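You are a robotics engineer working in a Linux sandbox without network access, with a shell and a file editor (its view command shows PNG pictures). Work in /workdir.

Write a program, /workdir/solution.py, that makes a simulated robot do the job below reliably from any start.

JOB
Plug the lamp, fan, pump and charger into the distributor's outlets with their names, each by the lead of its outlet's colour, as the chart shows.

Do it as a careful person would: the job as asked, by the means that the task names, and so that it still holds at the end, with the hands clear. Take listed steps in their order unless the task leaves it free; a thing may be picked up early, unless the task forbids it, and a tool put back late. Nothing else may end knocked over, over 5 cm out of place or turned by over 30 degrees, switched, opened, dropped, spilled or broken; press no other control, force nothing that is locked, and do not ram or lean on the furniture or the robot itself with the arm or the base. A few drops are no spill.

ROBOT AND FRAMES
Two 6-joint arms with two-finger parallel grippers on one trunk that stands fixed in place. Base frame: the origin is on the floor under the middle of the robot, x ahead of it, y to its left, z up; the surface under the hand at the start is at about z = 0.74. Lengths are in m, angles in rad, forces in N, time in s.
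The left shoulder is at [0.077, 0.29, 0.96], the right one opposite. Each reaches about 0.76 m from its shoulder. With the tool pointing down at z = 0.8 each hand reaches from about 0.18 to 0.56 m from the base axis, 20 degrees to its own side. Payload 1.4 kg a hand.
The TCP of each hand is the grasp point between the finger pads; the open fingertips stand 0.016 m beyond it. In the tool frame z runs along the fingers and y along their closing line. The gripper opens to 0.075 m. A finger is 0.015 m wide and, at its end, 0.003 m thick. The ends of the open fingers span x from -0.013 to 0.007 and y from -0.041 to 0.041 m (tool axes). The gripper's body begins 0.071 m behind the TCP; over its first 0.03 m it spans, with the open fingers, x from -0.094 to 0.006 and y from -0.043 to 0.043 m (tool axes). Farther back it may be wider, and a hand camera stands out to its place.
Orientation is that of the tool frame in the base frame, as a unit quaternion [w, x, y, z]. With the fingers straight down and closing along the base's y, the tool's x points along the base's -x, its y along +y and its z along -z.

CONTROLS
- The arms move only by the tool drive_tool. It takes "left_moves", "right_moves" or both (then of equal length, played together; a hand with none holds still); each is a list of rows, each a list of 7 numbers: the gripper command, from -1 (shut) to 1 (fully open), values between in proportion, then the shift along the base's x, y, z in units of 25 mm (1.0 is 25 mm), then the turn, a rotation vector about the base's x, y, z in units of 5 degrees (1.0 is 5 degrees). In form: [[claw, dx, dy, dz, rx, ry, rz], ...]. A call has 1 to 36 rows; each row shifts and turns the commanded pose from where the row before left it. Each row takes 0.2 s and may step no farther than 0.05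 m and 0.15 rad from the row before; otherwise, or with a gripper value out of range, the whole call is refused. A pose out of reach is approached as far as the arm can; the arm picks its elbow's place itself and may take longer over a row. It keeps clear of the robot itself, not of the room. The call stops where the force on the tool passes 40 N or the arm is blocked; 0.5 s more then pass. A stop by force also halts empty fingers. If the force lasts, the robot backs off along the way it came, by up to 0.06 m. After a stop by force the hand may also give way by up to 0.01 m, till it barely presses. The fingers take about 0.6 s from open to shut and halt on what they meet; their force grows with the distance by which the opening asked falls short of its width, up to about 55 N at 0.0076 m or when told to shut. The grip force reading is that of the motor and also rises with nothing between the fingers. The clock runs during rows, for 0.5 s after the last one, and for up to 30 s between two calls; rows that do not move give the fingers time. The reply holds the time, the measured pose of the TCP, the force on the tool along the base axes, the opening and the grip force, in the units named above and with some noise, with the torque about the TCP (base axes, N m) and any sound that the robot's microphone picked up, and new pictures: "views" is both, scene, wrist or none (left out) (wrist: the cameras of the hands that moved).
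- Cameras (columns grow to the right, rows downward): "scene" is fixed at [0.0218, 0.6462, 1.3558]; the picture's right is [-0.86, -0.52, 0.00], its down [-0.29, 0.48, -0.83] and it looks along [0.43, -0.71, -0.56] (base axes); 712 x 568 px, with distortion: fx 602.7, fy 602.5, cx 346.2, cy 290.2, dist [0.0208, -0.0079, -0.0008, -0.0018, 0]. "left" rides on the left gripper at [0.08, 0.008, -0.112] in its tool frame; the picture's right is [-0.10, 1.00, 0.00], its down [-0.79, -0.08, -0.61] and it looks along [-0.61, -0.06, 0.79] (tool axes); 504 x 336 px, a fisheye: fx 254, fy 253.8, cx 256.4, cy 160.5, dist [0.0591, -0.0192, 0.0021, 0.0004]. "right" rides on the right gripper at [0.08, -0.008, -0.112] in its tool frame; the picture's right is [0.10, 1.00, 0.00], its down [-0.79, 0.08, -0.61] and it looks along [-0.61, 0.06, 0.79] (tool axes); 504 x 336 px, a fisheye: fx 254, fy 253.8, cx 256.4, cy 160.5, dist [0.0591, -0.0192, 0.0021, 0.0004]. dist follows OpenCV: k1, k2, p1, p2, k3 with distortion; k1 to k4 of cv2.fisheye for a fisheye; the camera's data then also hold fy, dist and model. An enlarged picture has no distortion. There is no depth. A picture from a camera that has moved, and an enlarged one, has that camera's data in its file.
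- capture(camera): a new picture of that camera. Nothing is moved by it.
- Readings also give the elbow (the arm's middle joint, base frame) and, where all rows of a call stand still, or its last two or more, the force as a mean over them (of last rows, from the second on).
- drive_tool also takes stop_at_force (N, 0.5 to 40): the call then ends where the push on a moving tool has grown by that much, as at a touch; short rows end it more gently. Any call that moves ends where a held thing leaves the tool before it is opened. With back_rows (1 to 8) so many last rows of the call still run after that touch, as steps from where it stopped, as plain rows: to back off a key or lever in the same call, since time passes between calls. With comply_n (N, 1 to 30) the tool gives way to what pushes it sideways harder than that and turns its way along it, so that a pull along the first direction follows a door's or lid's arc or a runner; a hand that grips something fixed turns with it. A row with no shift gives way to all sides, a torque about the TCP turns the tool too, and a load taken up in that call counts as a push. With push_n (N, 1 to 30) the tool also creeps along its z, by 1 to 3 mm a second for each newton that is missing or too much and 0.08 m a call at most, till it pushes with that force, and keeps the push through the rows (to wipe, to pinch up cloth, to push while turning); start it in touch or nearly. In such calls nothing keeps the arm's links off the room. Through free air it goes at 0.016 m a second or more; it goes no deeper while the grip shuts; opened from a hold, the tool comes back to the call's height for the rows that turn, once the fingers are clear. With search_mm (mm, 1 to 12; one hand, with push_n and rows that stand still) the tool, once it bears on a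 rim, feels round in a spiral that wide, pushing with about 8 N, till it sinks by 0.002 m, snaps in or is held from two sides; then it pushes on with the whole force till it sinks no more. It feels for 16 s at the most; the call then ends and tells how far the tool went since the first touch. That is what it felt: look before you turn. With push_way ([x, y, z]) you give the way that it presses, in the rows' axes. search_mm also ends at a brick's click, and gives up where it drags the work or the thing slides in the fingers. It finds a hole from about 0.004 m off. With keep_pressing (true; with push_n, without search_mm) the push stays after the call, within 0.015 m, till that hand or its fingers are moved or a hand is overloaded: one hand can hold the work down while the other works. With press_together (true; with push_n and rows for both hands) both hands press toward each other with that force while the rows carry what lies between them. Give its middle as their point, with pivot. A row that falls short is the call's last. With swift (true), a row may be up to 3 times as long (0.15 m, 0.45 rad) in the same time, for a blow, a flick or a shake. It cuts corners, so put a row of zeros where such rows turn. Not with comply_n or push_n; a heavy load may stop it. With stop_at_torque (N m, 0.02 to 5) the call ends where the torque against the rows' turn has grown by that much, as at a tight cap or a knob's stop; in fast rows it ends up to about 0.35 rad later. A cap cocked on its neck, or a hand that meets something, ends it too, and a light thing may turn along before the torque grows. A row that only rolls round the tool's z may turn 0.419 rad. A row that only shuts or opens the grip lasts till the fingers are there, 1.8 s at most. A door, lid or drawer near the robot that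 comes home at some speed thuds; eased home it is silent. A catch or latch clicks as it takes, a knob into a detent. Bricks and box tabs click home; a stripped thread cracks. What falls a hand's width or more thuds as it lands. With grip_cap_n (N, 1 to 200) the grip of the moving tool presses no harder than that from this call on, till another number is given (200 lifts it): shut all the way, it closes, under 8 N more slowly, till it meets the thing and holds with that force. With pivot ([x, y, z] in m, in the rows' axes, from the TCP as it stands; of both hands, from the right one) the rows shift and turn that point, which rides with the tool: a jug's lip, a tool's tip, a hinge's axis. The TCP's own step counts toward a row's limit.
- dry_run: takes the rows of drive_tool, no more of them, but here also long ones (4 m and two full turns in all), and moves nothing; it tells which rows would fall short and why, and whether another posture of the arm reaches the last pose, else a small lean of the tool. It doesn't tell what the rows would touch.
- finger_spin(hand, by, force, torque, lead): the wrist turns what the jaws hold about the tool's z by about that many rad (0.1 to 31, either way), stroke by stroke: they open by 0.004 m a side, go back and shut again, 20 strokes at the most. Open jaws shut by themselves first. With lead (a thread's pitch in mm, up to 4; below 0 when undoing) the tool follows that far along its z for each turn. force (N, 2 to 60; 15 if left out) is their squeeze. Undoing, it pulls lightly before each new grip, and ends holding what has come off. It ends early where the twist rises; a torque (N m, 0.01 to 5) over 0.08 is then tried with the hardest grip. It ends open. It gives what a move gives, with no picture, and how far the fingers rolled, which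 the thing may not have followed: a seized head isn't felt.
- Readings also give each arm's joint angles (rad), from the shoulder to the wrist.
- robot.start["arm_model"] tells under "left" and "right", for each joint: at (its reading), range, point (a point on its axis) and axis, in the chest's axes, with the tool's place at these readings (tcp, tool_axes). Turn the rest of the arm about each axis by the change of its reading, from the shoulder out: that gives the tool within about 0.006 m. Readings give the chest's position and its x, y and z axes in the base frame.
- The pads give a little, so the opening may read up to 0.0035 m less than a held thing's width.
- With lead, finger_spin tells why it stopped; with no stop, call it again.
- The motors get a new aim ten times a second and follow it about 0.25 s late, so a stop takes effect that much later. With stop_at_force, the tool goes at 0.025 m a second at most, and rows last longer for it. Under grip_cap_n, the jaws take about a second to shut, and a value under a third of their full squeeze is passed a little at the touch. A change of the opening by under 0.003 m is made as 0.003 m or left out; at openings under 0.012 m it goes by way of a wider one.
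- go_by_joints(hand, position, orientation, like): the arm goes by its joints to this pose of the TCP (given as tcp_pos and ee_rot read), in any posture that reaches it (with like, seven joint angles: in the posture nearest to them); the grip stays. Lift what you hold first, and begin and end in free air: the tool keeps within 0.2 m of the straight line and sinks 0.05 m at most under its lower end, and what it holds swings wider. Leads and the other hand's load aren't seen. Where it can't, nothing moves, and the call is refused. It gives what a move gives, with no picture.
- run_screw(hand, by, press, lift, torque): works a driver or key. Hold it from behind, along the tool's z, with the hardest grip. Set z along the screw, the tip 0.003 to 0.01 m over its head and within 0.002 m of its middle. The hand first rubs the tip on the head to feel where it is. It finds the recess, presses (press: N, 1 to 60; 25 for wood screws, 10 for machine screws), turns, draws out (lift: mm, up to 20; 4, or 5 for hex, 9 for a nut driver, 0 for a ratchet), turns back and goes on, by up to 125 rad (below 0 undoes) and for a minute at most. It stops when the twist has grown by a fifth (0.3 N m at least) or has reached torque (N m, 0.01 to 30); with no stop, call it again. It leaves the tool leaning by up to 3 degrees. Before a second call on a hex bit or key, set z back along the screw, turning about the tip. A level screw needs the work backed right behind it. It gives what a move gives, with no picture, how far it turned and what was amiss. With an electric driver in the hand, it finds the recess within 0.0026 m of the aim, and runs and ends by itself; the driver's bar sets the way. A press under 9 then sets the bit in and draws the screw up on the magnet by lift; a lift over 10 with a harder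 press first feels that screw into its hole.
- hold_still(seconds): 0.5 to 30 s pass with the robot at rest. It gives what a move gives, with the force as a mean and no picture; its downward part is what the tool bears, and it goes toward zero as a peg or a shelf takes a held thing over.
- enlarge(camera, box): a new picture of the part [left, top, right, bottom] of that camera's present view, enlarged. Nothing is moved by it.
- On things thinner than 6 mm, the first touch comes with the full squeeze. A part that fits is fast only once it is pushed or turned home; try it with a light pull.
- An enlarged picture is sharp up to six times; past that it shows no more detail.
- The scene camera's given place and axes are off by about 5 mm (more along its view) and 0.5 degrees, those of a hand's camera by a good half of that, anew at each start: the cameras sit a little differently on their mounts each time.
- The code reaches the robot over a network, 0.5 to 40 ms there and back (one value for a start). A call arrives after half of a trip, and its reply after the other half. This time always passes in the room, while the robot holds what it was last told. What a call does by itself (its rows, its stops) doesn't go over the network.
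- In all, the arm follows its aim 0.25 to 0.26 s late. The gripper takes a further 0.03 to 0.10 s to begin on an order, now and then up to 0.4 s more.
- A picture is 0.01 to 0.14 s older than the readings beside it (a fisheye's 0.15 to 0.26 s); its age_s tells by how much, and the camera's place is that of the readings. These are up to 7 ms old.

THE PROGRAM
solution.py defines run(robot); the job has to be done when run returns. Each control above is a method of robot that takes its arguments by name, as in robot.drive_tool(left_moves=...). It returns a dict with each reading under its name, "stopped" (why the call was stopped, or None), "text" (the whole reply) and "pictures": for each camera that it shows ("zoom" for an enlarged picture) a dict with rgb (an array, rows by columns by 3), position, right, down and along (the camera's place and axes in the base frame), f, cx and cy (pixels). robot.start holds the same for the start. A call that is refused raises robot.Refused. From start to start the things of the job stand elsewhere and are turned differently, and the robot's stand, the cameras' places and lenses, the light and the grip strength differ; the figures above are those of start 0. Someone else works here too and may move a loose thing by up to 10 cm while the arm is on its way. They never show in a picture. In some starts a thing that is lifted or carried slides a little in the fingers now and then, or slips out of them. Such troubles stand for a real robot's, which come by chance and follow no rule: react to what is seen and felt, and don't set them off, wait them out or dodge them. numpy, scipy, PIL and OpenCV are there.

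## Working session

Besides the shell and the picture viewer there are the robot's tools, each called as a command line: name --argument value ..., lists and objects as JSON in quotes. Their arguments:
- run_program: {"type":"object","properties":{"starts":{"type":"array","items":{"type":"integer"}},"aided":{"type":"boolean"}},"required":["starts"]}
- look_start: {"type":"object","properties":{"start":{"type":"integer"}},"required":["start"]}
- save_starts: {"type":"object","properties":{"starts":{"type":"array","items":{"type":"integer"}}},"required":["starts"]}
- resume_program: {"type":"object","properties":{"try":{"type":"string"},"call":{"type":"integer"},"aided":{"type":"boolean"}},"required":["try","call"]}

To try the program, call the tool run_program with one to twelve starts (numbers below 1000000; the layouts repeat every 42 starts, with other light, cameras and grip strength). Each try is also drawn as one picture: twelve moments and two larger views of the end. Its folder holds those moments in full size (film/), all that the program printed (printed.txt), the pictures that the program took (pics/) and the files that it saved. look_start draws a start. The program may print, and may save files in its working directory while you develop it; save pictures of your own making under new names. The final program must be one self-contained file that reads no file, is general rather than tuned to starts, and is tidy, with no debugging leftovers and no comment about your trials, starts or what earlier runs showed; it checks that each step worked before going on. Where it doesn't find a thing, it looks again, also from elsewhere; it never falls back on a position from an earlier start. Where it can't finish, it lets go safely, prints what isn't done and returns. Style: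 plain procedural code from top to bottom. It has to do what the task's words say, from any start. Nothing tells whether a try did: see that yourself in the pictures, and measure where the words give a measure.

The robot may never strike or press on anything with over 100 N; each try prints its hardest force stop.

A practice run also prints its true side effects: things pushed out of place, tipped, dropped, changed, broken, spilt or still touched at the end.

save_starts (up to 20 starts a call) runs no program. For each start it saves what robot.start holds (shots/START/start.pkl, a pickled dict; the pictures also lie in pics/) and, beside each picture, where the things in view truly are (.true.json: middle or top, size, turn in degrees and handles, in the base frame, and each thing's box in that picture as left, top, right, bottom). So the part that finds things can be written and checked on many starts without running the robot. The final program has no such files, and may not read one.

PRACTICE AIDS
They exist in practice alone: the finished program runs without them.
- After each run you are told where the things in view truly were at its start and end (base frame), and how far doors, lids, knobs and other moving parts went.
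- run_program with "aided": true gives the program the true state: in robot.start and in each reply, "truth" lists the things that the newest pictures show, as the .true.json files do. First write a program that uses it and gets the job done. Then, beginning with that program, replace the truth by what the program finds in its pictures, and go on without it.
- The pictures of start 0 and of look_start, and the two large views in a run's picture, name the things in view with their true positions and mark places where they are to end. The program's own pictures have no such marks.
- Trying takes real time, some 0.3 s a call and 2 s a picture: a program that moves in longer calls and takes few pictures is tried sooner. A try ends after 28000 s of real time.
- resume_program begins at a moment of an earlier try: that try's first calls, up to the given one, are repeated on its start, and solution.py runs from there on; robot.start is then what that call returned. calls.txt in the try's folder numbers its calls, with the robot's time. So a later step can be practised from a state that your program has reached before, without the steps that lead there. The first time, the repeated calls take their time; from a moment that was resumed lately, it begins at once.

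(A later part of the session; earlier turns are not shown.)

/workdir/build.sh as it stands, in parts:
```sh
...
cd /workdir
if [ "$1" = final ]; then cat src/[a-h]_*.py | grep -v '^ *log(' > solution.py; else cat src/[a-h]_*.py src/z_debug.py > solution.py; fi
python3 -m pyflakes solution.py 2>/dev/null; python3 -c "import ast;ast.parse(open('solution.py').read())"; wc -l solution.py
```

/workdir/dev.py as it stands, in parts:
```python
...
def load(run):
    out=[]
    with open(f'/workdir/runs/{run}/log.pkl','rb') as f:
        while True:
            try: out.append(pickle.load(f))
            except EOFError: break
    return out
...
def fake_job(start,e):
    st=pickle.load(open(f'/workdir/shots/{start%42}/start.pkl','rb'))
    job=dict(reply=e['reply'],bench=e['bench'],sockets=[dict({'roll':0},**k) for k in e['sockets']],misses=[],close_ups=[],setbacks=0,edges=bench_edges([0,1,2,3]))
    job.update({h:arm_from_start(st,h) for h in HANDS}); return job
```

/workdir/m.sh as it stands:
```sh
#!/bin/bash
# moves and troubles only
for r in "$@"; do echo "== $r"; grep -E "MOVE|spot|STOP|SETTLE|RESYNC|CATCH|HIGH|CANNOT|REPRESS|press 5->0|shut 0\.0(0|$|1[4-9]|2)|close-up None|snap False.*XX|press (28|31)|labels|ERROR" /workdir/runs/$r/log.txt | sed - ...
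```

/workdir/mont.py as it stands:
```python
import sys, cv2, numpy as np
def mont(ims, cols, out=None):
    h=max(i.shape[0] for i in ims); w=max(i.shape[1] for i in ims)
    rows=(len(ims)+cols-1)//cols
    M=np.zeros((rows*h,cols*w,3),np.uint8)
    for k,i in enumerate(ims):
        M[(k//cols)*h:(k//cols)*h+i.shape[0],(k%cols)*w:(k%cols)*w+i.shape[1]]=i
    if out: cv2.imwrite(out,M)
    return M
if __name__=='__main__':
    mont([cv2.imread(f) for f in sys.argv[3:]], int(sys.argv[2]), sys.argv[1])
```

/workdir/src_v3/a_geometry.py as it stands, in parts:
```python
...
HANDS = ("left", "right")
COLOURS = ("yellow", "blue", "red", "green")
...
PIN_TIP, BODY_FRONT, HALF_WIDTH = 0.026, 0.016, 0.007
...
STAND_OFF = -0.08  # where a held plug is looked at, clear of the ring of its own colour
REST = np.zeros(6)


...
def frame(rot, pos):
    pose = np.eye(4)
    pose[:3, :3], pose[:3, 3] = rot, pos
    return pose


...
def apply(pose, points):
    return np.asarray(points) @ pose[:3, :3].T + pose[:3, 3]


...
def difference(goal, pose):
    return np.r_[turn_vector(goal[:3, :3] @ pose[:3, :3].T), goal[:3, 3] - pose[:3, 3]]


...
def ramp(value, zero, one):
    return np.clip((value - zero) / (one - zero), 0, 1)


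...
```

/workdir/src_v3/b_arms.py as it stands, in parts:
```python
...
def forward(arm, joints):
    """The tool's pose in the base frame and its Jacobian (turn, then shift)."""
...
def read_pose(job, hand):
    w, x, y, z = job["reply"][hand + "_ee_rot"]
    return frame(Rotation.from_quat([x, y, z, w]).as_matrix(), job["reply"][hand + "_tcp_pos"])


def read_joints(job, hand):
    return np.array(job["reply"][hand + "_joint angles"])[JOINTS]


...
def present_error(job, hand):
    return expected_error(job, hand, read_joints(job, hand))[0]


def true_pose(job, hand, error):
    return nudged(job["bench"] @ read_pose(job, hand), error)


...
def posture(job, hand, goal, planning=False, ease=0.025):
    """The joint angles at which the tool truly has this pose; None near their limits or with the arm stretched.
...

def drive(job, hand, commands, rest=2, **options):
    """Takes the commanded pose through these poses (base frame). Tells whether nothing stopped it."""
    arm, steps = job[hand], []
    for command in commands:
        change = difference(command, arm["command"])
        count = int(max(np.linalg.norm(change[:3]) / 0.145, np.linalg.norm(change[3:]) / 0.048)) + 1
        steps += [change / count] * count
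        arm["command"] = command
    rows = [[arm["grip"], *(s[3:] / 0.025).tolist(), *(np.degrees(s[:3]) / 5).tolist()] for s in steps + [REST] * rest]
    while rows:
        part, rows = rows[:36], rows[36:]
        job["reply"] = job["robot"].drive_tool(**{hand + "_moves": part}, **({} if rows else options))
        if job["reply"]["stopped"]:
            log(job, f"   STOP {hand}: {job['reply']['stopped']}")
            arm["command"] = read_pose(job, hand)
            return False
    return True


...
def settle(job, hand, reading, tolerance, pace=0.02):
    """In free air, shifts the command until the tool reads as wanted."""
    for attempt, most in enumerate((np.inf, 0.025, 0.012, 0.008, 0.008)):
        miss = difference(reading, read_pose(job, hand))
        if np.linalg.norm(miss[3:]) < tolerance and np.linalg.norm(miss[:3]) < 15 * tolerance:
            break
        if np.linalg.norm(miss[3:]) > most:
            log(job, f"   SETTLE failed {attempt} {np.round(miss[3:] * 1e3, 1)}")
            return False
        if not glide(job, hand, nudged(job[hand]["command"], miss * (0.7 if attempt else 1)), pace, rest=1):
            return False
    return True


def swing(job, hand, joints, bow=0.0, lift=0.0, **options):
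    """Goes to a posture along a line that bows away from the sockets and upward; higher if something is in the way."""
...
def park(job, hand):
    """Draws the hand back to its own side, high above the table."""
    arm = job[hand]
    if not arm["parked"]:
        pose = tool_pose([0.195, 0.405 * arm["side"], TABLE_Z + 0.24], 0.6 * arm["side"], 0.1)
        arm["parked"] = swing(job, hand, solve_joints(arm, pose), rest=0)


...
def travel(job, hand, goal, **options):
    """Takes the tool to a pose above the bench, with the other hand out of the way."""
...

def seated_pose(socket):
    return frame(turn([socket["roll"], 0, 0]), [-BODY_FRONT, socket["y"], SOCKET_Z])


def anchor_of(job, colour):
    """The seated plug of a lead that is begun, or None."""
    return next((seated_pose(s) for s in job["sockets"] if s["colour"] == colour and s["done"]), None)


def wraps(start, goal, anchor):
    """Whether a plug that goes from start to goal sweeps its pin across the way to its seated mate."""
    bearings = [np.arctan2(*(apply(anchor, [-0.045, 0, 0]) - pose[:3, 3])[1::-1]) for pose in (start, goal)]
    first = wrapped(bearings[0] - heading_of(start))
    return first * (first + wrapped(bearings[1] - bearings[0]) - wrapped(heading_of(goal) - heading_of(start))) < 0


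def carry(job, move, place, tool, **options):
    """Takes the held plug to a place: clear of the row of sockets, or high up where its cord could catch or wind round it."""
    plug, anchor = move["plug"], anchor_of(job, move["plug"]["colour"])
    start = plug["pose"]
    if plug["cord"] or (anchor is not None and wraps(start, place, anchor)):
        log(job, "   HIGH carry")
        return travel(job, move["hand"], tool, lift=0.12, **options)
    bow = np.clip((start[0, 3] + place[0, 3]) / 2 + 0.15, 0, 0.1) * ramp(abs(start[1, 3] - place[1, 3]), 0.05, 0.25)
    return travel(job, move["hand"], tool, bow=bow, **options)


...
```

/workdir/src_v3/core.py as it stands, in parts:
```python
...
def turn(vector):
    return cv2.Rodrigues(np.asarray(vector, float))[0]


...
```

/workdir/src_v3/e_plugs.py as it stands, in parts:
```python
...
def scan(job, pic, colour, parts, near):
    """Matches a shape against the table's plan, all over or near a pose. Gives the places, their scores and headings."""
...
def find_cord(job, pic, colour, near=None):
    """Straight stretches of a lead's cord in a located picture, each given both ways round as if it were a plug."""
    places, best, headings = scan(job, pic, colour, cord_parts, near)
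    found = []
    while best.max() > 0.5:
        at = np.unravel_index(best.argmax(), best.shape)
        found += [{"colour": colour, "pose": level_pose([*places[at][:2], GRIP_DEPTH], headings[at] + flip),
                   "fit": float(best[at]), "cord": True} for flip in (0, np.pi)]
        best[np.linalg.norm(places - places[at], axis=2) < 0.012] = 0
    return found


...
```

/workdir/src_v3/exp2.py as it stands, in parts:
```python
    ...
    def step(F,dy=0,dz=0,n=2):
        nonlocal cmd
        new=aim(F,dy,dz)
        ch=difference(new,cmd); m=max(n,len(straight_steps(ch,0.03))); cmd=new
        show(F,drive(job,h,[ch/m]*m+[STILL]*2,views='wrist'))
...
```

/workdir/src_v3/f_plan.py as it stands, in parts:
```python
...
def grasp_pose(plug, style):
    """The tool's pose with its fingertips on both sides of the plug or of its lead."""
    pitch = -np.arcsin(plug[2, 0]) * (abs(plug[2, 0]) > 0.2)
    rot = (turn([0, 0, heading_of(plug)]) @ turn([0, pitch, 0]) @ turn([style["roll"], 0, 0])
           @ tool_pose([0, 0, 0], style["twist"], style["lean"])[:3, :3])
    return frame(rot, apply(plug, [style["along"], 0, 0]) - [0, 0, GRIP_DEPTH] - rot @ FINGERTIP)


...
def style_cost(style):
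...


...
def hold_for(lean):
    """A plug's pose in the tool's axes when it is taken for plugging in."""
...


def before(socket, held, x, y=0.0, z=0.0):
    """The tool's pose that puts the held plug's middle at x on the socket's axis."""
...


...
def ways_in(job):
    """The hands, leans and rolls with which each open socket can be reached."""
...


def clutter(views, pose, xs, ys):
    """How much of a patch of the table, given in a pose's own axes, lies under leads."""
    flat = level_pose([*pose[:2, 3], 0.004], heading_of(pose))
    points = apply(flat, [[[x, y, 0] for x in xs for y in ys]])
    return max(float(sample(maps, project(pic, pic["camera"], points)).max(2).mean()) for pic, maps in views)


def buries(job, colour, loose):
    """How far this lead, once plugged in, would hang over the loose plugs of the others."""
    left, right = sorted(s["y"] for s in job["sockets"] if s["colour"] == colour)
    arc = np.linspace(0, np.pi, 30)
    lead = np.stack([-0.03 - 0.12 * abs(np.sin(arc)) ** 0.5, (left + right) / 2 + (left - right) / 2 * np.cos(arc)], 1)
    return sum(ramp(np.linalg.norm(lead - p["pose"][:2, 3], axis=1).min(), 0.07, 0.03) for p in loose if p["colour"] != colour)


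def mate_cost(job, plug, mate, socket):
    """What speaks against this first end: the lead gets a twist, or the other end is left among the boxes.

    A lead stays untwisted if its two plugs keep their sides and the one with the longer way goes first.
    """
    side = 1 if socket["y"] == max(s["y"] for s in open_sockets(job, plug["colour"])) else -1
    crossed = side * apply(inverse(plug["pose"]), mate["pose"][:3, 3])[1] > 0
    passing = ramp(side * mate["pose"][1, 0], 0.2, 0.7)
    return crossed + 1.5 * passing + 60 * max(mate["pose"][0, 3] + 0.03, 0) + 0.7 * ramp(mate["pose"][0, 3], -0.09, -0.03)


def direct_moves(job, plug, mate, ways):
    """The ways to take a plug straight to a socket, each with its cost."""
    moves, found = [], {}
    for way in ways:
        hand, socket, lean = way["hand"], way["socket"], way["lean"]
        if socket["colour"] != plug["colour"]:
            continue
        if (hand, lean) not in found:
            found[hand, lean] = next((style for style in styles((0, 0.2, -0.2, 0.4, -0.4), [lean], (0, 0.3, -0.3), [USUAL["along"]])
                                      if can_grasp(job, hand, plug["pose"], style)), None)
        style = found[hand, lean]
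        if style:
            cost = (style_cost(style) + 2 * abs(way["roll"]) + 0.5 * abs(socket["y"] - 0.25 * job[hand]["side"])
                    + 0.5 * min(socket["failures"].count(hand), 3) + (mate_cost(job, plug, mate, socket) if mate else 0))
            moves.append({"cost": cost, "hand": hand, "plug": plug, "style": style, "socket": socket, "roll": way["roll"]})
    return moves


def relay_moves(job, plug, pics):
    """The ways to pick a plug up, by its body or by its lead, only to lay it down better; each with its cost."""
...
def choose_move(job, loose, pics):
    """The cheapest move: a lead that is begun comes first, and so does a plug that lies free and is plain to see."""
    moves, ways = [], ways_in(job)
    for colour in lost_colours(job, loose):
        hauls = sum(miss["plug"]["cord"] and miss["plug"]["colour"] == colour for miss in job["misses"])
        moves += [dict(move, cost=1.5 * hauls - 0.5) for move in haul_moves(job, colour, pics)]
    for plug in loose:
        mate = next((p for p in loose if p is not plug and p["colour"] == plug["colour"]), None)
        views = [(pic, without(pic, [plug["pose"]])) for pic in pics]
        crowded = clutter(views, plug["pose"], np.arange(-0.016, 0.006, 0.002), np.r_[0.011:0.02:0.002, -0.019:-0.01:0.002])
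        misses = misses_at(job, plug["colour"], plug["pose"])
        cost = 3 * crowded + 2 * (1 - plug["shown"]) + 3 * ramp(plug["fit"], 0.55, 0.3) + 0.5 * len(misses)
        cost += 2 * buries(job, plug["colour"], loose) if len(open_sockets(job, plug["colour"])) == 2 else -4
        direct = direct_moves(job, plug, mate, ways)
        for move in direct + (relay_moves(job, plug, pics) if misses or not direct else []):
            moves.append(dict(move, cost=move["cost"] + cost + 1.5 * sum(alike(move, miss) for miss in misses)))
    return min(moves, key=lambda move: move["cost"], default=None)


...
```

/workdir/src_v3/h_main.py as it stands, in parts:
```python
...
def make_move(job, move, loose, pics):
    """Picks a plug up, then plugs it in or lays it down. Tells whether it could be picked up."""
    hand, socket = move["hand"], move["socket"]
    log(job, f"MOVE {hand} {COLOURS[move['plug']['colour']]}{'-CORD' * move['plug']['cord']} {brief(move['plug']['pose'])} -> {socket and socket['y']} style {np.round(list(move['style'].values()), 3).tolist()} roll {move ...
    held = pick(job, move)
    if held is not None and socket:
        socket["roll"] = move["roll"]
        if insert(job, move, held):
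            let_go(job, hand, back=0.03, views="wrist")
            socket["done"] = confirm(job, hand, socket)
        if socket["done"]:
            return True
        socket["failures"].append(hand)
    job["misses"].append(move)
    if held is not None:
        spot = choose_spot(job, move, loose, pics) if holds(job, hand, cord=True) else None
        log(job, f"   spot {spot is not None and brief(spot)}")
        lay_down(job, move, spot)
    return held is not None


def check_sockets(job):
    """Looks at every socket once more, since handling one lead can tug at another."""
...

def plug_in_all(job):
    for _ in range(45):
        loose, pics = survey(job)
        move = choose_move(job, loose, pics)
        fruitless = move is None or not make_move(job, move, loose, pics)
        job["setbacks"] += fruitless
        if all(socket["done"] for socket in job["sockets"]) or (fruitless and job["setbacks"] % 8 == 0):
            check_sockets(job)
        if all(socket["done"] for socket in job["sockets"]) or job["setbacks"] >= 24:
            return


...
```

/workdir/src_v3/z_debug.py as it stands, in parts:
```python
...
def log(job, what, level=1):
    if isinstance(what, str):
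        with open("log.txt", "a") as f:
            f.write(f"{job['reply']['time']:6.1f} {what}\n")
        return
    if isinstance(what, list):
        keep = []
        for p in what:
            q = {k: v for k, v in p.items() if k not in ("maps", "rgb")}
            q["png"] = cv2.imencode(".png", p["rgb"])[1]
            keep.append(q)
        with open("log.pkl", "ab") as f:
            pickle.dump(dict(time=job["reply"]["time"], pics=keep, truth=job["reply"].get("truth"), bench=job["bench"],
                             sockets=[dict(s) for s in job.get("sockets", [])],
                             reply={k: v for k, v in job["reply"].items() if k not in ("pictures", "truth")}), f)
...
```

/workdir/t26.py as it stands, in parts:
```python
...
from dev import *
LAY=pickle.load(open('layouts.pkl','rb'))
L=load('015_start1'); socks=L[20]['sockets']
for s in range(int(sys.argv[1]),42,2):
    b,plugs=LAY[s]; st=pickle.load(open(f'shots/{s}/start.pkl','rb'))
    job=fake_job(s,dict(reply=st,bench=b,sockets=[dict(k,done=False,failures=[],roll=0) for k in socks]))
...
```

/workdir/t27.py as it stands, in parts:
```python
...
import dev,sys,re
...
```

```bash
cd /workdir && python3 - <<'E'
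import re
def sub(f,a,b):
    s=open(f).read(); assert s.count(a)==1,(f,a,s.count(a)); open(f,'w').write(s.replace(a,b))
B='src/b_arms.py'
sub(B,'''def drive(job, hand, commands, rest=2, **options):''','''def row_for(arm, step):
    return [arm["grip"], *(step[3:] / 0.025).tolist(), *(np.degrees(step[:3]) / 5).tolist()]


def drive(job, hand, commands, rest=2, **options):''')
sub(B,'''    rows = [[arm["grip"], *(s[3:] / 0.025).tolist(), *(np.degrees(s[:3]) / 5).tolist()] for s in steps + [REST] * rest]
''','''    rows = [row_for(arm, step) for step in steps + [REST] * rest]
''')
sub(B,'''        if job["reply"]["stopped"]:
            log(job, f"   STOP''','''        log(job, "".join("   REACH " + l[:200] for l in job["reply"]["text"].splitlines() if "out of reach" in l))
        if job["reply"]["stopped"]:
            log(job, f"   STOP''')
sub(B,'''pace, rest=1):
            return False
    return True
''','''pace, rest=1):
            return False
        if "out of reach" in job["reply"]["text"]:
            job[hand]["command"] = read_pose(job, hand)
    return True
''')
sub(B,'''def seated_pose(socket):''','''def rehearse(job, hand, goals):
    """Asks the robot whether the arm could go through these poses; nothing moves."""
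    arm, postures = job[hand], [posture(job, hand, goal) for goal in goals]
    if any(joints is None for joints in postures):
        return False
    poses = [forward(arm, joints)[0] for joints in (*np.linspace(read_joints(job, hand), postures[0], 6), *postures[1:])]
    rows = [row_for(arm, difference(after, pose)) for pose, after in zip(poses, poses[1:])]
    return "fall short" not in job["robot"].dry_run(**{hand + "_moves": rows})["text"]


def seated_pose(socket):''')
sub(B,'''def carry(job, move, place, tool, **options):
    """Takes the held plug to a place: clear of the row of sockets, or high up where its cord could catch or wind round it."""
    plug, anchor = move["plug"], anchor_of(job, move["plug"]["colour"])
    start = plug["pose"]
    if plug["cord"] or (anchor is not None and wraps(start, place, anchor)):
''','''def hoist(job, hand):
    """Lifts a loose lead straight up by one end, which draws it out from under any lead that lies across it."""
    tool = true_pose(job, hand, present_error(job, hand))
    tops = [frame(tool[:3, :3], [x, y, z]) for z in (0.29, 0.25, 0.21, 0.17) for y in (tool[1, 3], 0.85 * tool[1, 3])
            for x in (np.clip(tool[0, 3], -0.12, -0.07), -0.07, -0.15)]
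    top = next((top for top in tops if posture(job, hand, top, True) is not None), None)
    log(job, f"   HOIST {top is not None and np.round(top[:3, 3], 3)}")
    return top is None or travel(job, hand, top, rest=3)


def carry(job, move, place, tool, **options):
    """Takes the held plug to a place: clear of the row of sockets, or high up where its cord could catch or wind round it."""
    plug, anchor = move["plug"], anchor_of(job, move["plug"]["colour"])
    start = plug["pose"]
    if anchor is None:
        return hoist(job, move["hand"]) and travel(job, move["hand"], tool, bow=0.03, lift=0.07, **options)
    if plug["cord"] or wraps(start, place, anchor):
''')
F='src/f_plan.py'
sub(F,'''def clutter(''','''def tight_ways(job):
    """The ways in on which, by the robot's own check, an arm comes too near its body."""
    for hand in HANDS:
        park(job, hand)
    return [(way["socket"]["y"], way["hand"], way["lean"]) for way in ways_in(job) if not rehearse(job, way["hand"], [
        before(dict(way["socket"], roll=way["roll"]), hold_for(way["lean"]), x, z=z)
        for x, z in ((STAND_OFF, 0.05), (STAND_OFF, 0), (-BODY_FRONT, 0))])]


def clutter(''')
s=open(F).read(); i=s.index('def buries'); j=s.index('def mate_cost')
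open(F,'w').write(s[:i]+'''def buries(job, colour, loose):
    """How far this lead, once plugged in, would lie across the other loose leads; most of all near their plugs."""
    left, right = sorted(s["y"] for s in job["sockets"] if s["colour"] == colour)
    arc, behind = np.linspace(0, np.pi, 40), np.linspace(0, 0.2, 21)
    lead = np.stack([-0.03 - 0.15 * abs(np.sin(arc)) ** 0.7, (left + right) / 2 + (left - right) / 2 * np.cos(arc)], 1)
    cords = [apply(p["pose"], np.outer(-behind, [1, 0, 0]))[:, :2] for p in loose if p["colour"] != colour]
    return sum((ramp(np.linalg.norm(cord[:, None] - lead, axis=2).min(1), 0.05, 0.015) * (1 - behind / 0.2) ** 2).max()
               for cord in cords)


'''+s[j:])
sub(F,'''            cost = (style_cost(style) + 2 * abs(way["roll"]) + 0.5 * abs(socket["y"] - 0.25 * job[hand]["side"])
                    + 0.5 * min(socket["failures"].count(hand), 3) + (mate_cost(job, plug, mate, socket) if mate else 0))
''','''            cost = (style_cost(style) + 2 * abs(way["roll"]) + 0.5 * abs(socket["y"] - 0.25 * job[hand]["side"])
                    + 2 * ((socket["y"], hand, lean) in job["tight"]) + (mate_cost(job, plug, mate, socket) if mate else 0)
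                    + sum(0.25 * (failure[0] == hand) + 0.35 * (failure == (hand, lean)) for failure in socket["failures"][-3:]))
''')
sub(F,'cost += 2 * buries(','cost += 2.5 * buries(')
sub('src/h_main.py','socket["failures"].append(hand)','socket["failures"].append((hand, move["style"]["lean"]))')
sub('src/h_main.py','''def plug_in_all(job):
''','''def plug_in_all(job):
    job["tight"] = tight_ways(job)
    log(job, f"TIGHT {job['tight']}")
''')
sub('src/h_main.py','job["setbacks"] >= 24','job["setbacks"] >= MOST_SETBACKS')
sub('src/a_geometry.py','REST = np.zeros(6)\n','MOST_SETBACKS = 24\nREST = np.zeros(6)\n')
sub('src/e_plugs.py','''    places, best, headings = scan(job, pic, colour, cord_parts, near)
''','''    places, best, headings = scan(job, pic, colour, cord_parts, near)
    best[places[..., 0] < -0.2] = 0
''')
sub('src/z_debug.py','''    if isinstance(what, str):
''','''    if isinstance(what, str):
        if not what: return
''')
open('src/z_debug.py','a').write('''MOST_SETBACKS = 9
_plug_in_all = plug_in_all
def plug_in_all(job):
    if job["robot"].start["time"] > 1:
        check_sockets(job)
    _plug_in_all(job)
''')
sub('dev.py','setbacks=0,','setbacks=0,tight=[],')
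E
sed -i 's/HIGH|/HIGH|REACH|TIGHT|/' m.sh; ./build.sh
cat > t28.py <<'E'
# order in which the leads would be taken (geometry only), and the hoist height
import dev,sys
from dev import *
LAY=pickle.load(open('layouts.pkl','rb'))
L=load('015_start1'); socks=L[20]['sockets']
for s in range(int(sys.argv[1]),42,2):
    b,plugs=LAY[s]; st=pickle.load(open(f'shots/{s}/start.pkl','rb'))
    job=fake_job(s,dict(reply=st,bench=b,sockets=[dict(k,done=False,failures=[],roll=0) for k in socks]))
    ways=ways_in(job); best={}
    loose=[dict(colour=COLOURS.index(n),pose=P,cord=False) for n,P in plugs]
    for c in range(4):
        Q=sorted([q for q in loose if q['colour']==c],key=lambda q:-q['pose'][0,3]); M=[]
        for i,q in enumerate(Q):
            d=direct_moves(job,q,Q[1-i] if len(Q)>1 else None,ways)
            M+=[dict(m,i=i) for m in d or relay_moves(job,q,[])]
        if M: best[c]=min(M,key=lambda m:m['cost'])
    out=[]
    while best:
        c=min(best,key=lambda c:best[c]['cost']+2.5*buries(job,c,loose)); m=best.pop(c)
        tool=grasp_pose(m['plug']['pose'],m['style'])
        tops = [frame(tool[:3, :3], [x, y, z]) for z in (0.29, 0.25, 0.21, 0.17) for y in (tool[1, 3], 0.85 * tool[1, 3]) for x in (np.clip(tool[0, 3], -0.12, -0.07), -0.07, -0.15)]
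        top = next((top[2,3] for top in tops if posture(job, m['hand'], top, True) is not None), 0)
        far=m['socket'] and m['socket']['y']==(0.29,-0.17,-0.02,-0.06)[c]
        out.append(f"{COLOURS[c][0]}:{m['hand'][0]}{'io'[m['i']]}{'REL' if not m['socket'] else 'far' if far else 'NEAR'} b{buries(job,c,loose):.1f} h{top*100:.0f},")
        loose=[q for q in loose if q['colour']!=c]
    print(s,' '.join(out),flush=True)
E
(python3 t28.py 0 > v/0.txt & python3 t28.py 1 > v/1.txt; wait); sort -n v/0.txt v/1.txt
```

```text
1567 solution.py
0 b:rifar b1.6 h21, g:lofar b0.2 h25, y:roNEAR b0.0 h25, r:lifar b0.0 h21,
1 b:lifar b0.2 h21, g:lifar b0.0 h29, y:roNEAR b0.0 h25, r:rifar b0.0 h25,
2 r:rifar b0.0 h21, y:lofar b0.3 h29, b:rifar b0.0 h25, g:liREL b0.0 h29,
3 b:rifar b0.2 h21, y:roNEAR b0.0 h29, r:rifar b0.0 h29, g:loREL b0.0 h29,
4 r:rifar b0.0 h25, g:lofar b0.2 h25, y:lifar b0.5 h25, b:lifar b0.0 h21,
5 r:rifar b0.0 h29, b:rifar b1.1 h25, g:liREL b0.0 h29, y:riREL b0.0 h29,
6 r:rifar b0.2 h21, g:rofar b0.6 h29, y:lofar b1.5 h21, b:rifar b0.0 h25,
7 r:rifar b0.6 h25, y:lifar b0.9 h25, g:lifar b0.0 h25, b:lifar b0.0 h29,
8 b:lifar b0.7 h29, y:roNEAR b0.2 h29, r:rifar b0.0 h21, g:liREL b0.0 h29,
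9 g:lifar b0.0 h21, r:rifar b1.0 h25, b:lifar b0.7 h29, y:riNEAR b0.0 h21,
10 g:loREL b0.4 h25, r:lifar b1.4 h25, b:lifar b0.2 h29, y:roNEAR b0.0 h25,
11 r:rifar b0.3 h29, g:rifar b0.4 h29, b:rifar b1.8 h21, y:rifar b0.0 h25,
12 r:rifar b0.2 h21, b:rifar b1.1 h17, g:lofar b0.1 h17, y:lifar b0.0 h29,
13 r:rifar b0.0 h21, g:rifar b0.8 h29, b:rifar b1.3 h29, y:riREL b0.0 h29,
14 r:lifar b0.2 h21, b:rifar b1.0 h0, g:lifar b0.0 h17, y:lofar b0.0 h25,
15 g:rifar b0.0 h17, b:lifar b0.3 h21, y:roNEAR b0.0 h25, r:rifar b0.0 h25,
16 g:lifar b0.0 h17, b:lifar b0.3 h29, y:roNEAR b0.0 h25, r:rifar b0.0 h25,
17 b:rifar b1.4 h29, g:lifar b0.2 h17, r:lifar b1.6 h21, y:roNEAR b0.0 h21,
18 g:lifar b0.1 h21, r:rifar b0.1 h21, b:lifar b1.0 h21, y:lifar b0.0 h29,
19 b:rifar b0.7 h17, g:lifar b0.0 h25, y:roNEAR b0.0 h21, r:rifar b0.0 h21,
20 b:rifar b0.3 h21, g:lifar b0.0 h21, y:roNEAR b0.0 h17, r:rifar b0.0 h29,
21 r:rifar b0.2 h0, b:rifar b1.6 h17, y:lofar b0.0 h21, g:loNEAR b0.0 h29,
22 r:rifar b0.5 h25, y:rifar b0.9 h21, g:rifar b0.0 h29, b:rifar b0.0 h29,
23 r:rifar b0.0 h29, g:lifar b0.7 h29, b:rifar b1.1 h17, y:riREL b0.0 h29,
24 r:rifar b0.0 h21, g:lifar b0.8 h29, b:rifar b1.4 h17, y:riREL b0.0 h29,
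25 g:lifar b0.0 h21, b:lifar b0.5 h21, y:roNEAR b0.0 h17, r:rifar b0.0 h21,
26 r:rifar b0.2 h21, g:rifar b0.5 h25, y:lifar b0.9 h25, b:lifar b0.0 h21,
27 g:lifar b0.1 h21, r:rifar b0.0 h21, b:lifar b0.7 h25, y:roNEAR b0.0 h17,
28 b:lifar b0.4 h25, g:lofar b0.0 h25, y:roNEAR b0.0 h25, r:rifar b0.0 h21,
29 b:rifar b0.2 h21, g:lifar b0.0 h25, y:roNEAR b0.0 h29, r:rifar b0.0 h25,
30 g:lifar b0.0 h21, r:rifar b0.8 h25, b:lifar b0.4 h29, y:riREL b0.0 h29,
31 g:lifar b0.0 h21, b:lifar b0.6 h25, y:roNEAR b0.0 h25, r:rifar b0.0 h25,
32 r:rifar b0.1 h25, g:lifar b1.2 h17, b:rifar b1.5 h21, y:lifar b0.0 h25,
33 r:rifar b0.0 h21, b:rifar b1.2 h21, g:lofar b0.0 h21, y:roNEAR b0.0 h25,
34 r:rofar b0.1 h29, g:lifar b1.2 h25, b:rifar b1.7 h25, y:lifar b0.0 h29,
35 r:rifar b0.0 h29, g:lifar b0.1 h29, y:lofar b0.6 h21, b:rifar b0.0 h21,
36 r:rifar b0.1 h25, g:lifar b1.5 h25, b:rifar b1.6 h17, y:lofar b0.0 h25,
37 r:rifar b0.5 h17, g:lifar b0.2 h25, b:rifar b1.4 h17, y:lofar b0.0 h17,
38 g:lifar b0.4 h21, r:rifar b0.0 h21, b:lifar b1.2 h25, y:lifar b0.0 h29,
39 g:lifar b0.7 h17, b:rifar b2.2 h25, y:roNEAR b0.0 h29, r:lifar b0.0 h25,
40 r:rifar b0.2 h21, g:lifar b0.3 h21, y:lifar b1.5 h29, b:lifar b0.0 h25,
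41 r:rifar b0.1 h21, g:lifar b0.2 h25, b:lifar b1.4 h29, y:roNEAR b0.0 h21,
```

```bash
cd /workdir && python3 - <<'E'
def sub(f,a,b):
    s=open(f).read(); assert s.count(a)==1,(f,a,s.count(a)); open(f,'w').write(s.replace(a,b))
B='src/b_arms.py'
s=open(B).read(); i=s.index('def hoist'); j=s.index('def carry')
open(B,'w').write(s[:i]+'''def hoisted(job, hand, tool):
    """A pose high above the tool's place, tilted outward no more than the wrist needs up there; or None."""
    outward = tool[:3, 3] - apply(job["bench"], job[hand]["points"][0])
    axis = np.cross(outward, [0, 0, 1]) / np.linalg.norm(outward[:2])
    tops = (frame(turn(tilt * axis) @ tool[:3, :3], [np.clip(tool[0, 3], -0.12, -0.07), share * tool[1, 3], z])
            for z in (0.32, 0.27, 0.22) for share in (1, 0.85) for tilt in (0, 0.2, 0.4, 0.6, 0.8))
    return next((top for top in tops if posture(job, hand, top, True) is not None), None)


def hoist(job, hand):
    """Lifts a loose lead straight up by one end, which draws it out from under any lead that lies across it."""
    top = hoisted(job, hand, true_pose(job, hand, present_error(job, hand)))
    log(job, f"   HOIST {top is not None and np.round(top[:3, 3], 3)}")
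    return top is None or travel(job, hand, top, rest=3)


'''+s[j:])
s=open('t28.py').read()
i=s.index('        tops = ['); j=s.index('        far=')
open('t28.py','w').write(s[:i]+"        top=hoisted(job,m['hand'],tool); top=0 if top is None else top[2,3]\n"+s[j:])
open('src/z_debug.py','a').write('''_hoist = hoist
def hoist(job, hand):
    ok = _hoist(job, hand)
    cv2.imwrite(f"hoist_{int(job['reply']['time']):04d}.jpg", job["robot"].capture(camera="scene")["pictures"]["scene"]["rgb"][..., ::-1])
    return ok
''')
E
./build.sh; (python3 t28.py 0 > v/0.txt & python3 t28.py 1 > v/1.txt; wait); cat v/0.txt v/1.txt | grep -o 'h[0-9]*,' | sort | uniq -c
```

```text
1578 solution.py
      1 h0,
      1 h22,
      3 h27,
    163 h32,
```

run_program --starts '[3,8]' --aided true

```text
start 3: the program ran to its end; ended at 878 s after 494 calls; force stops 1, the hardest at 40 N; side effects: none; picture: runs/021_start3/film.png
truly, at the start (base frame, m): yellow lead middle [0.338, -0.185, 0.743]; yellow plug middle [0.387, -0.308, 0.747], turned -148.0 degrees; yellow plug middle [0.426, -0.285, 0.747], turned -148.0 degrees; green lead middle [0.452, 0.243, 0.743]; green plug middle [0.487, 0.325, 0.747], turned 24.0 degrees; green plug middle [0.528, 0.343, 0.747], turned 24.0 degrees; blue lead middle [0.285, 0.104, 0.743]; blue plug middle [0.308, 0.235, 0.747], turned -20.0 degrees; blue plug middle [0.35, 0.22, 0.747], turned -20.0 degrees; red lead middle [0.277, -0.194, 0.744]; red plug middle [0.288, -0.328, 0.747], turned -165.0 degrees; red plug middle [0.331, -0.315, 0.747], turned -165.0 degrees
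truly, at the end (base frame, m): yellow lead middle [0.369, 0.137, 0.766]; yellow plug middle [0.469, 0.02, 0.776], turned -91.0 degrees; yellow plug middle [0.469, 0.25, 0.776], turned 91.0 degrees; green lead middle [0.373, 0.049, 0.765]; green plug middle [0.469, 0.13, 0.776], turned -90.0 degrees; green plug middle [0.469, -0.1, 0.776], turned -90.0 degrees; blue lead middle [0.347, -0.116, 0.757]; blue plug middle [0.469, -0.02, 0.776], turned -89.0 degrees; blue plug middle [0.468, -0.21, 0.776], turned -90.0 degrees; red lead middle [0.359, -0.192, 0.763]; red plug middle [0.468, -0.33, 0.776], turned 67.0 degrees; red plug middle [0.469, -0.06, 0.776], turned -90.0 degrees; oak guard rail middle [0.345, 0.57, 0.744], turned -90.0 degrees; walnut wedge middle [0.444, 0.402, 0.751], turned -13.0 degrees; white shelf strip middle [0.5, 0.48, 0.776], turned 0.0 degrees; step ladder middle [0.337, -0.764, 0.957], turned -90.0 degrees

start 8: the program ran to its end; ended at 1093 s after 467 calls; force stops 1, the hardest at 40 N; side effects: none; picture: runs/021_start8/film.png
truly, at the start (base frame, m): yellow lead middle [0.372, -0.173, 0.744]; yellow plug middle [0.409, -0.301, 0.747], turned -159.0 degrees; yellow plug middle [0.448, -0.281, 0.747], turned -154.0 degrees; green lead middle [0.458, 0.258, 0.743]; green plug middle [0.462, 0.357, 0.747], turned 25.0 degrees; green plug middle [0.503, 0.376, 0.747], turned 25.0 degrees; blue lead middle [0.275, 0.162, 0.742]; blue plug middle [0.314, 0.289, 0.747], turned -27.0 degrees; blue plug middle [0.354, 0.268, 0.747], turned -27.0 degrees; red lead middle [0.325, -0.129, 0.743]; red plug middle [0.303, -0.261, 0.747], turned 179.0 degrees; red plug middle [0.339, -0.259, 0.747], turned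 179.0 degrees; walnut wedge middle [0.457, 0.455, 0.751], turned 0.0 degrees
truly, at the end (base frame, m): yellow lead middle [0.361, 0.191, 0.764]; yellow plug middle [0.468, 0.07, 0.776], turned -91.0 degrees; yellow plug middle [0.469, 0.299, 0.776], turned 92.0 degrees; green lead middle [0.367, 0.084, 0.761]; green plug middle [0.469, 0.18, 0.776], turned -90.0 degrees; green plug middle [0.469, -0.05, 0.776], turned -90.0 degrees; blue lead middle [0.347, -0.065, 0.756]; blue plug middle [0.468, 0.03, 0.775], turned -90.0 degrees; blue plug middle [0.469, -0.16, 0.776], turned -91.0 degrees; red lead middle [0.236, 0.184, 0.683]; red plug middle [0.216, 0.195, 0.562], turned 105.0 degrees; red plug middle [0.222, 0.171, 0.552], turned 69.0 degrees; step ladder middle [0.337, -0.714, 0.957], turned -90.0 degrees; oak guard rail middle [0.345, 0.62, 0.744], turned -90.0 degrees; walnut wedge middle [0.465, 0.488, 0.751], turned -49.0 degrees; white shelf strip middle [0.5, 0.53, 0.776], turned 0.0 degrees
Not done: the red lead is not plugged into its outlet.
Not done: the red lead is not plugged into its device.
```

```bash
cd /workdir; ./m.sh 021_start3 021_start8; rm -f v/*.png; python3 t27.py 021_start3 021_start8; cat > t29.py <<'E'
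import sys,glob,cv2
from mont import mont
ims=[]
for r in sys.argv[1:]:
    for f in sorted(glob.glob(f'runs/{r}/**/hoist_*.jpg',recursive=True)):
        im=cv2.imread(f)[0:520,100:620]; im=cv2.resize(im,(400,400)); cv2.putText(im,r[4:]+' '+f[-8:-4],(5,20),0,0.6,(255,255,255),2); ims.append(im)
mont(ims[:12],4,'v/h.png')
E
python3 t29.py 021_start3 021_start8
```

```text
== 021_start3
 26.0 labels (0, 2, 3, 1) margin 0.90
 29.3 TIGHT []
 40.1 right blue (-135,259,6.7 h70) -> -0.17 [0.0, 0.55, 0.0, -0.008] c1.55
 103.6 press 28.0->4.0 depth 15.1 F [-3.2, 0.9, -1.6] snap True
 118.4 right blue (-195,122,6.4 h81) -> 0.02 c-3.87
 195.4 right yellow (-97,-268,6.6 h-58) -> 0.06 c2.02
 268.5 right yellow (-53,-214,6.4 h-49) -> None c-1.35
 299.6 spot (-140,240,7.0 h45)
 299.6 HIGH carry
 322.3 left yellow (-147,243,6.5 h77) -> 0.29 c-3.98
 389.1 right red (-153,-275,6.3 h-74) -> -0.02 c0.12
 450.8 right red (-200,-301,5.8 h-96) -> -0.29 c-3.98
 515.2 left green (40,381,9.6 h112) -> None [0.0, -0.2, -0.5, -0.008] c3.98
 541.2 shut 0.0
 555.6 left green (59,390,5.4 h99) -> None [0.0, -0.2, -0.5, -0.008] c5.62
 583.5 STOP left row 1 (left hand): the force on the tool passed its limit at 40 N (the readings are from after the stop)
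 583.5 shut 0.0232
 601.5 left green (61,385,6.5 h102) -> None [0.0, -0.2, -0.5, -0.008] c7.61
 630.9 shut 0.0
 648.4 left green (74,388,5.4 h94) -> None [0.0, -0.2, -0.5, -0.008] c7.61
 679.8 spot (-140,120,7.0 h0)
 704.0 right green (-138,121,6.2 h-2) -> -0.06 c0.48
 769.1 right green (-109,278,6.3 h126) -> 0.17 [0.0, 0.55, -0.3, -0.008] roll 0.2 c-2.43
 819.9 press 5->0 depth 4.5 F [-0.7, 0.9, 0.5] snap False
== 021_start8
 26.9 labels (0, 2, 3, 1) margin 0.90
 30.1 TIGHT []
 41.0 left blue (-130,258,6.1 h62) -> -0.17 roll -0.4 c2.27
 111.4 right blue (-181,123,6.2 h77) -> 0.02 c-3.85
 170.1 press 5->0 depth 1.7 F [-0.6, 0.4, 0.0] snap False
 203.4 right yellow (-76,-311,6.8 h-68) -> 0.06 [0.0, 0.55, 0.0, -0.008] c3.33
 276.6 right yellow (-178,-303,6.6 h-50) -> None c-1.75
 306.7 spot (-110,180,7.0 h45)
 306.7 HIGH carry
 329.6 left yellow (-107,162,6.4 h68) -> 0.29 c-3.97
 398.9 left green (17,366,6.7 h117) -> None [3.142, 0.45, -0.5, 0.0] c3.78
 428.3 STOP left row 1 (left hand): the force on the tool passed its limit at 40 N (the readings are from after the stop)
 431.1 spot (-110,-60,7.0 h45)
 460.2 right green (-101,-68,5.8 h-7) -> -0.06 c0.16
 523.9 right green (-146,240,5.7 h145) -> 0.17 [-0.2, 0.55, -0.3, -0.008] roll 0.4 c-1.35
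 537.8 close-up None
 577.4 left green (-150,234,7.9 h115) -> 0.17 [-0.4, 0.35, 0.0, -0.008] c-1.47
 600.0 close-up None
 621.0 left green (-150,234,8.0 h114) -> 0.17 [-0.4, 0.35, 0.0, -0.008] c-0.38
 637.8 close-up None
 656.9 left green (-150,246,6.8 h150) -> None [3.142, 0.45, 0.0, 0.0] c1.12
 728.3 left green-CORD (-154,278,6.0 h60) -> None [0.0, 0.45, 0.0, 0.0] c-0.50
 759.9 close-up None
 811.2 left green-CORD (-122,262,6.0 h-30) -> None [0.0, 0.45, 0.0, 0.0] c1.00
 842.0 close-up None
 886.6 left green (-149,237,19 h118) -> None [-0.3, 0.45, 0.0, -0.032] c1.60
 919.7 shut 0.0048
 921.5 spot (-80,180,7.0 h45)
 945.0 left green (-93,192,6.7 h80) -> 0.17 c-3.96
1006.1 right red (-241,224,6.9 h89) -> -0.02 c3.61
1013.8 close-up None
1026.3 left red (-265,65,8.6 h-85) -> -0.02 c3.54
1032.0 close-up None
1036.3 REACH left hand out of reach, approached as far as the arm can: row 9 (row 9: the arm would meet the robot's body; short by 0.012 m a
1036.3 CATCH UP left [ 0.072 0.239 1.43 -0.01 0.219 0.079] ["left hand out of reach, approached as far as the arm can: row 9 (row 9: the arm
1037.0 REACH left hand out of reach, approached as far as the arm can: row 1 (row 1: the arm would meet the robot's body; short by 0.02 m an
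1040.0 RESYNC left [ 0.145 0.478 2.862 -0.019 0.438 0.158]
1041.6 REACH left hand out of reach, approached as far as the arm can: row 1 (row 1: the arm would meet the robot's body; short by 0.02 m an
1041.6 CATCH UP left [ 0.072 0.239 1.43 -0.01 0.219 0.079] ["left hand out of reach, approached as far as the arm can: row 1 (row 1: the arm
1042.3 REACH left hand out of reach, approached as far as the arm can: row 1 (row 1: the arm would meet the robot's body; short by 0.018 m a
1044.3 RESYNC left [ 0.145 0.478 2.862 -0.019 0.438 0.158]
1045.8 REACH left hand out of reach, approached as far as the arm can: row 1 (row 1: the arm would meet the robot's body; short by 0.02 m an
1045.8 CATCH UP left [ 0.072 0.239 1.43 -0.01 0.219 0.079] ["left hand out of reach, approached as far as the arm can: row 1 (row 1: the arm
1046.5 REACH left hand out of reach, approached as far as the arm can: row 1 (row 1: the arm would meet the robot's body; short by 0.018 m a
1048.5 RESYNC left [ 0.144 0.479 2.86 -0.019 0.438 0.157]
1050.0 REACH left hand out of reach, approached as far as the arm can: row 1 (row 1: the arm would meet the robot's body; short by 0.022 m a
1050.0 CATCH UP left [ 0.072 0.239 1.43 -0.01 0.219 0.078] ["left hand out of reach, approached as far as the arm can: row 1 (row 1: the arm
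1050.8 REACH left hand out of reach, approached as far as the arm can: row 1 (row 1: the arm would meet the robot's body; short by 0.021 m a
1056.7 RESYNC left [ 0.143 0.48 2.86 -0.02 0.438 0.157]
1077.0 right red (-208,179,8.6 h46) -> -0.02 [0.2, 0.35, 0.0, -0.008] c5.16
1083.8 close-up None
```

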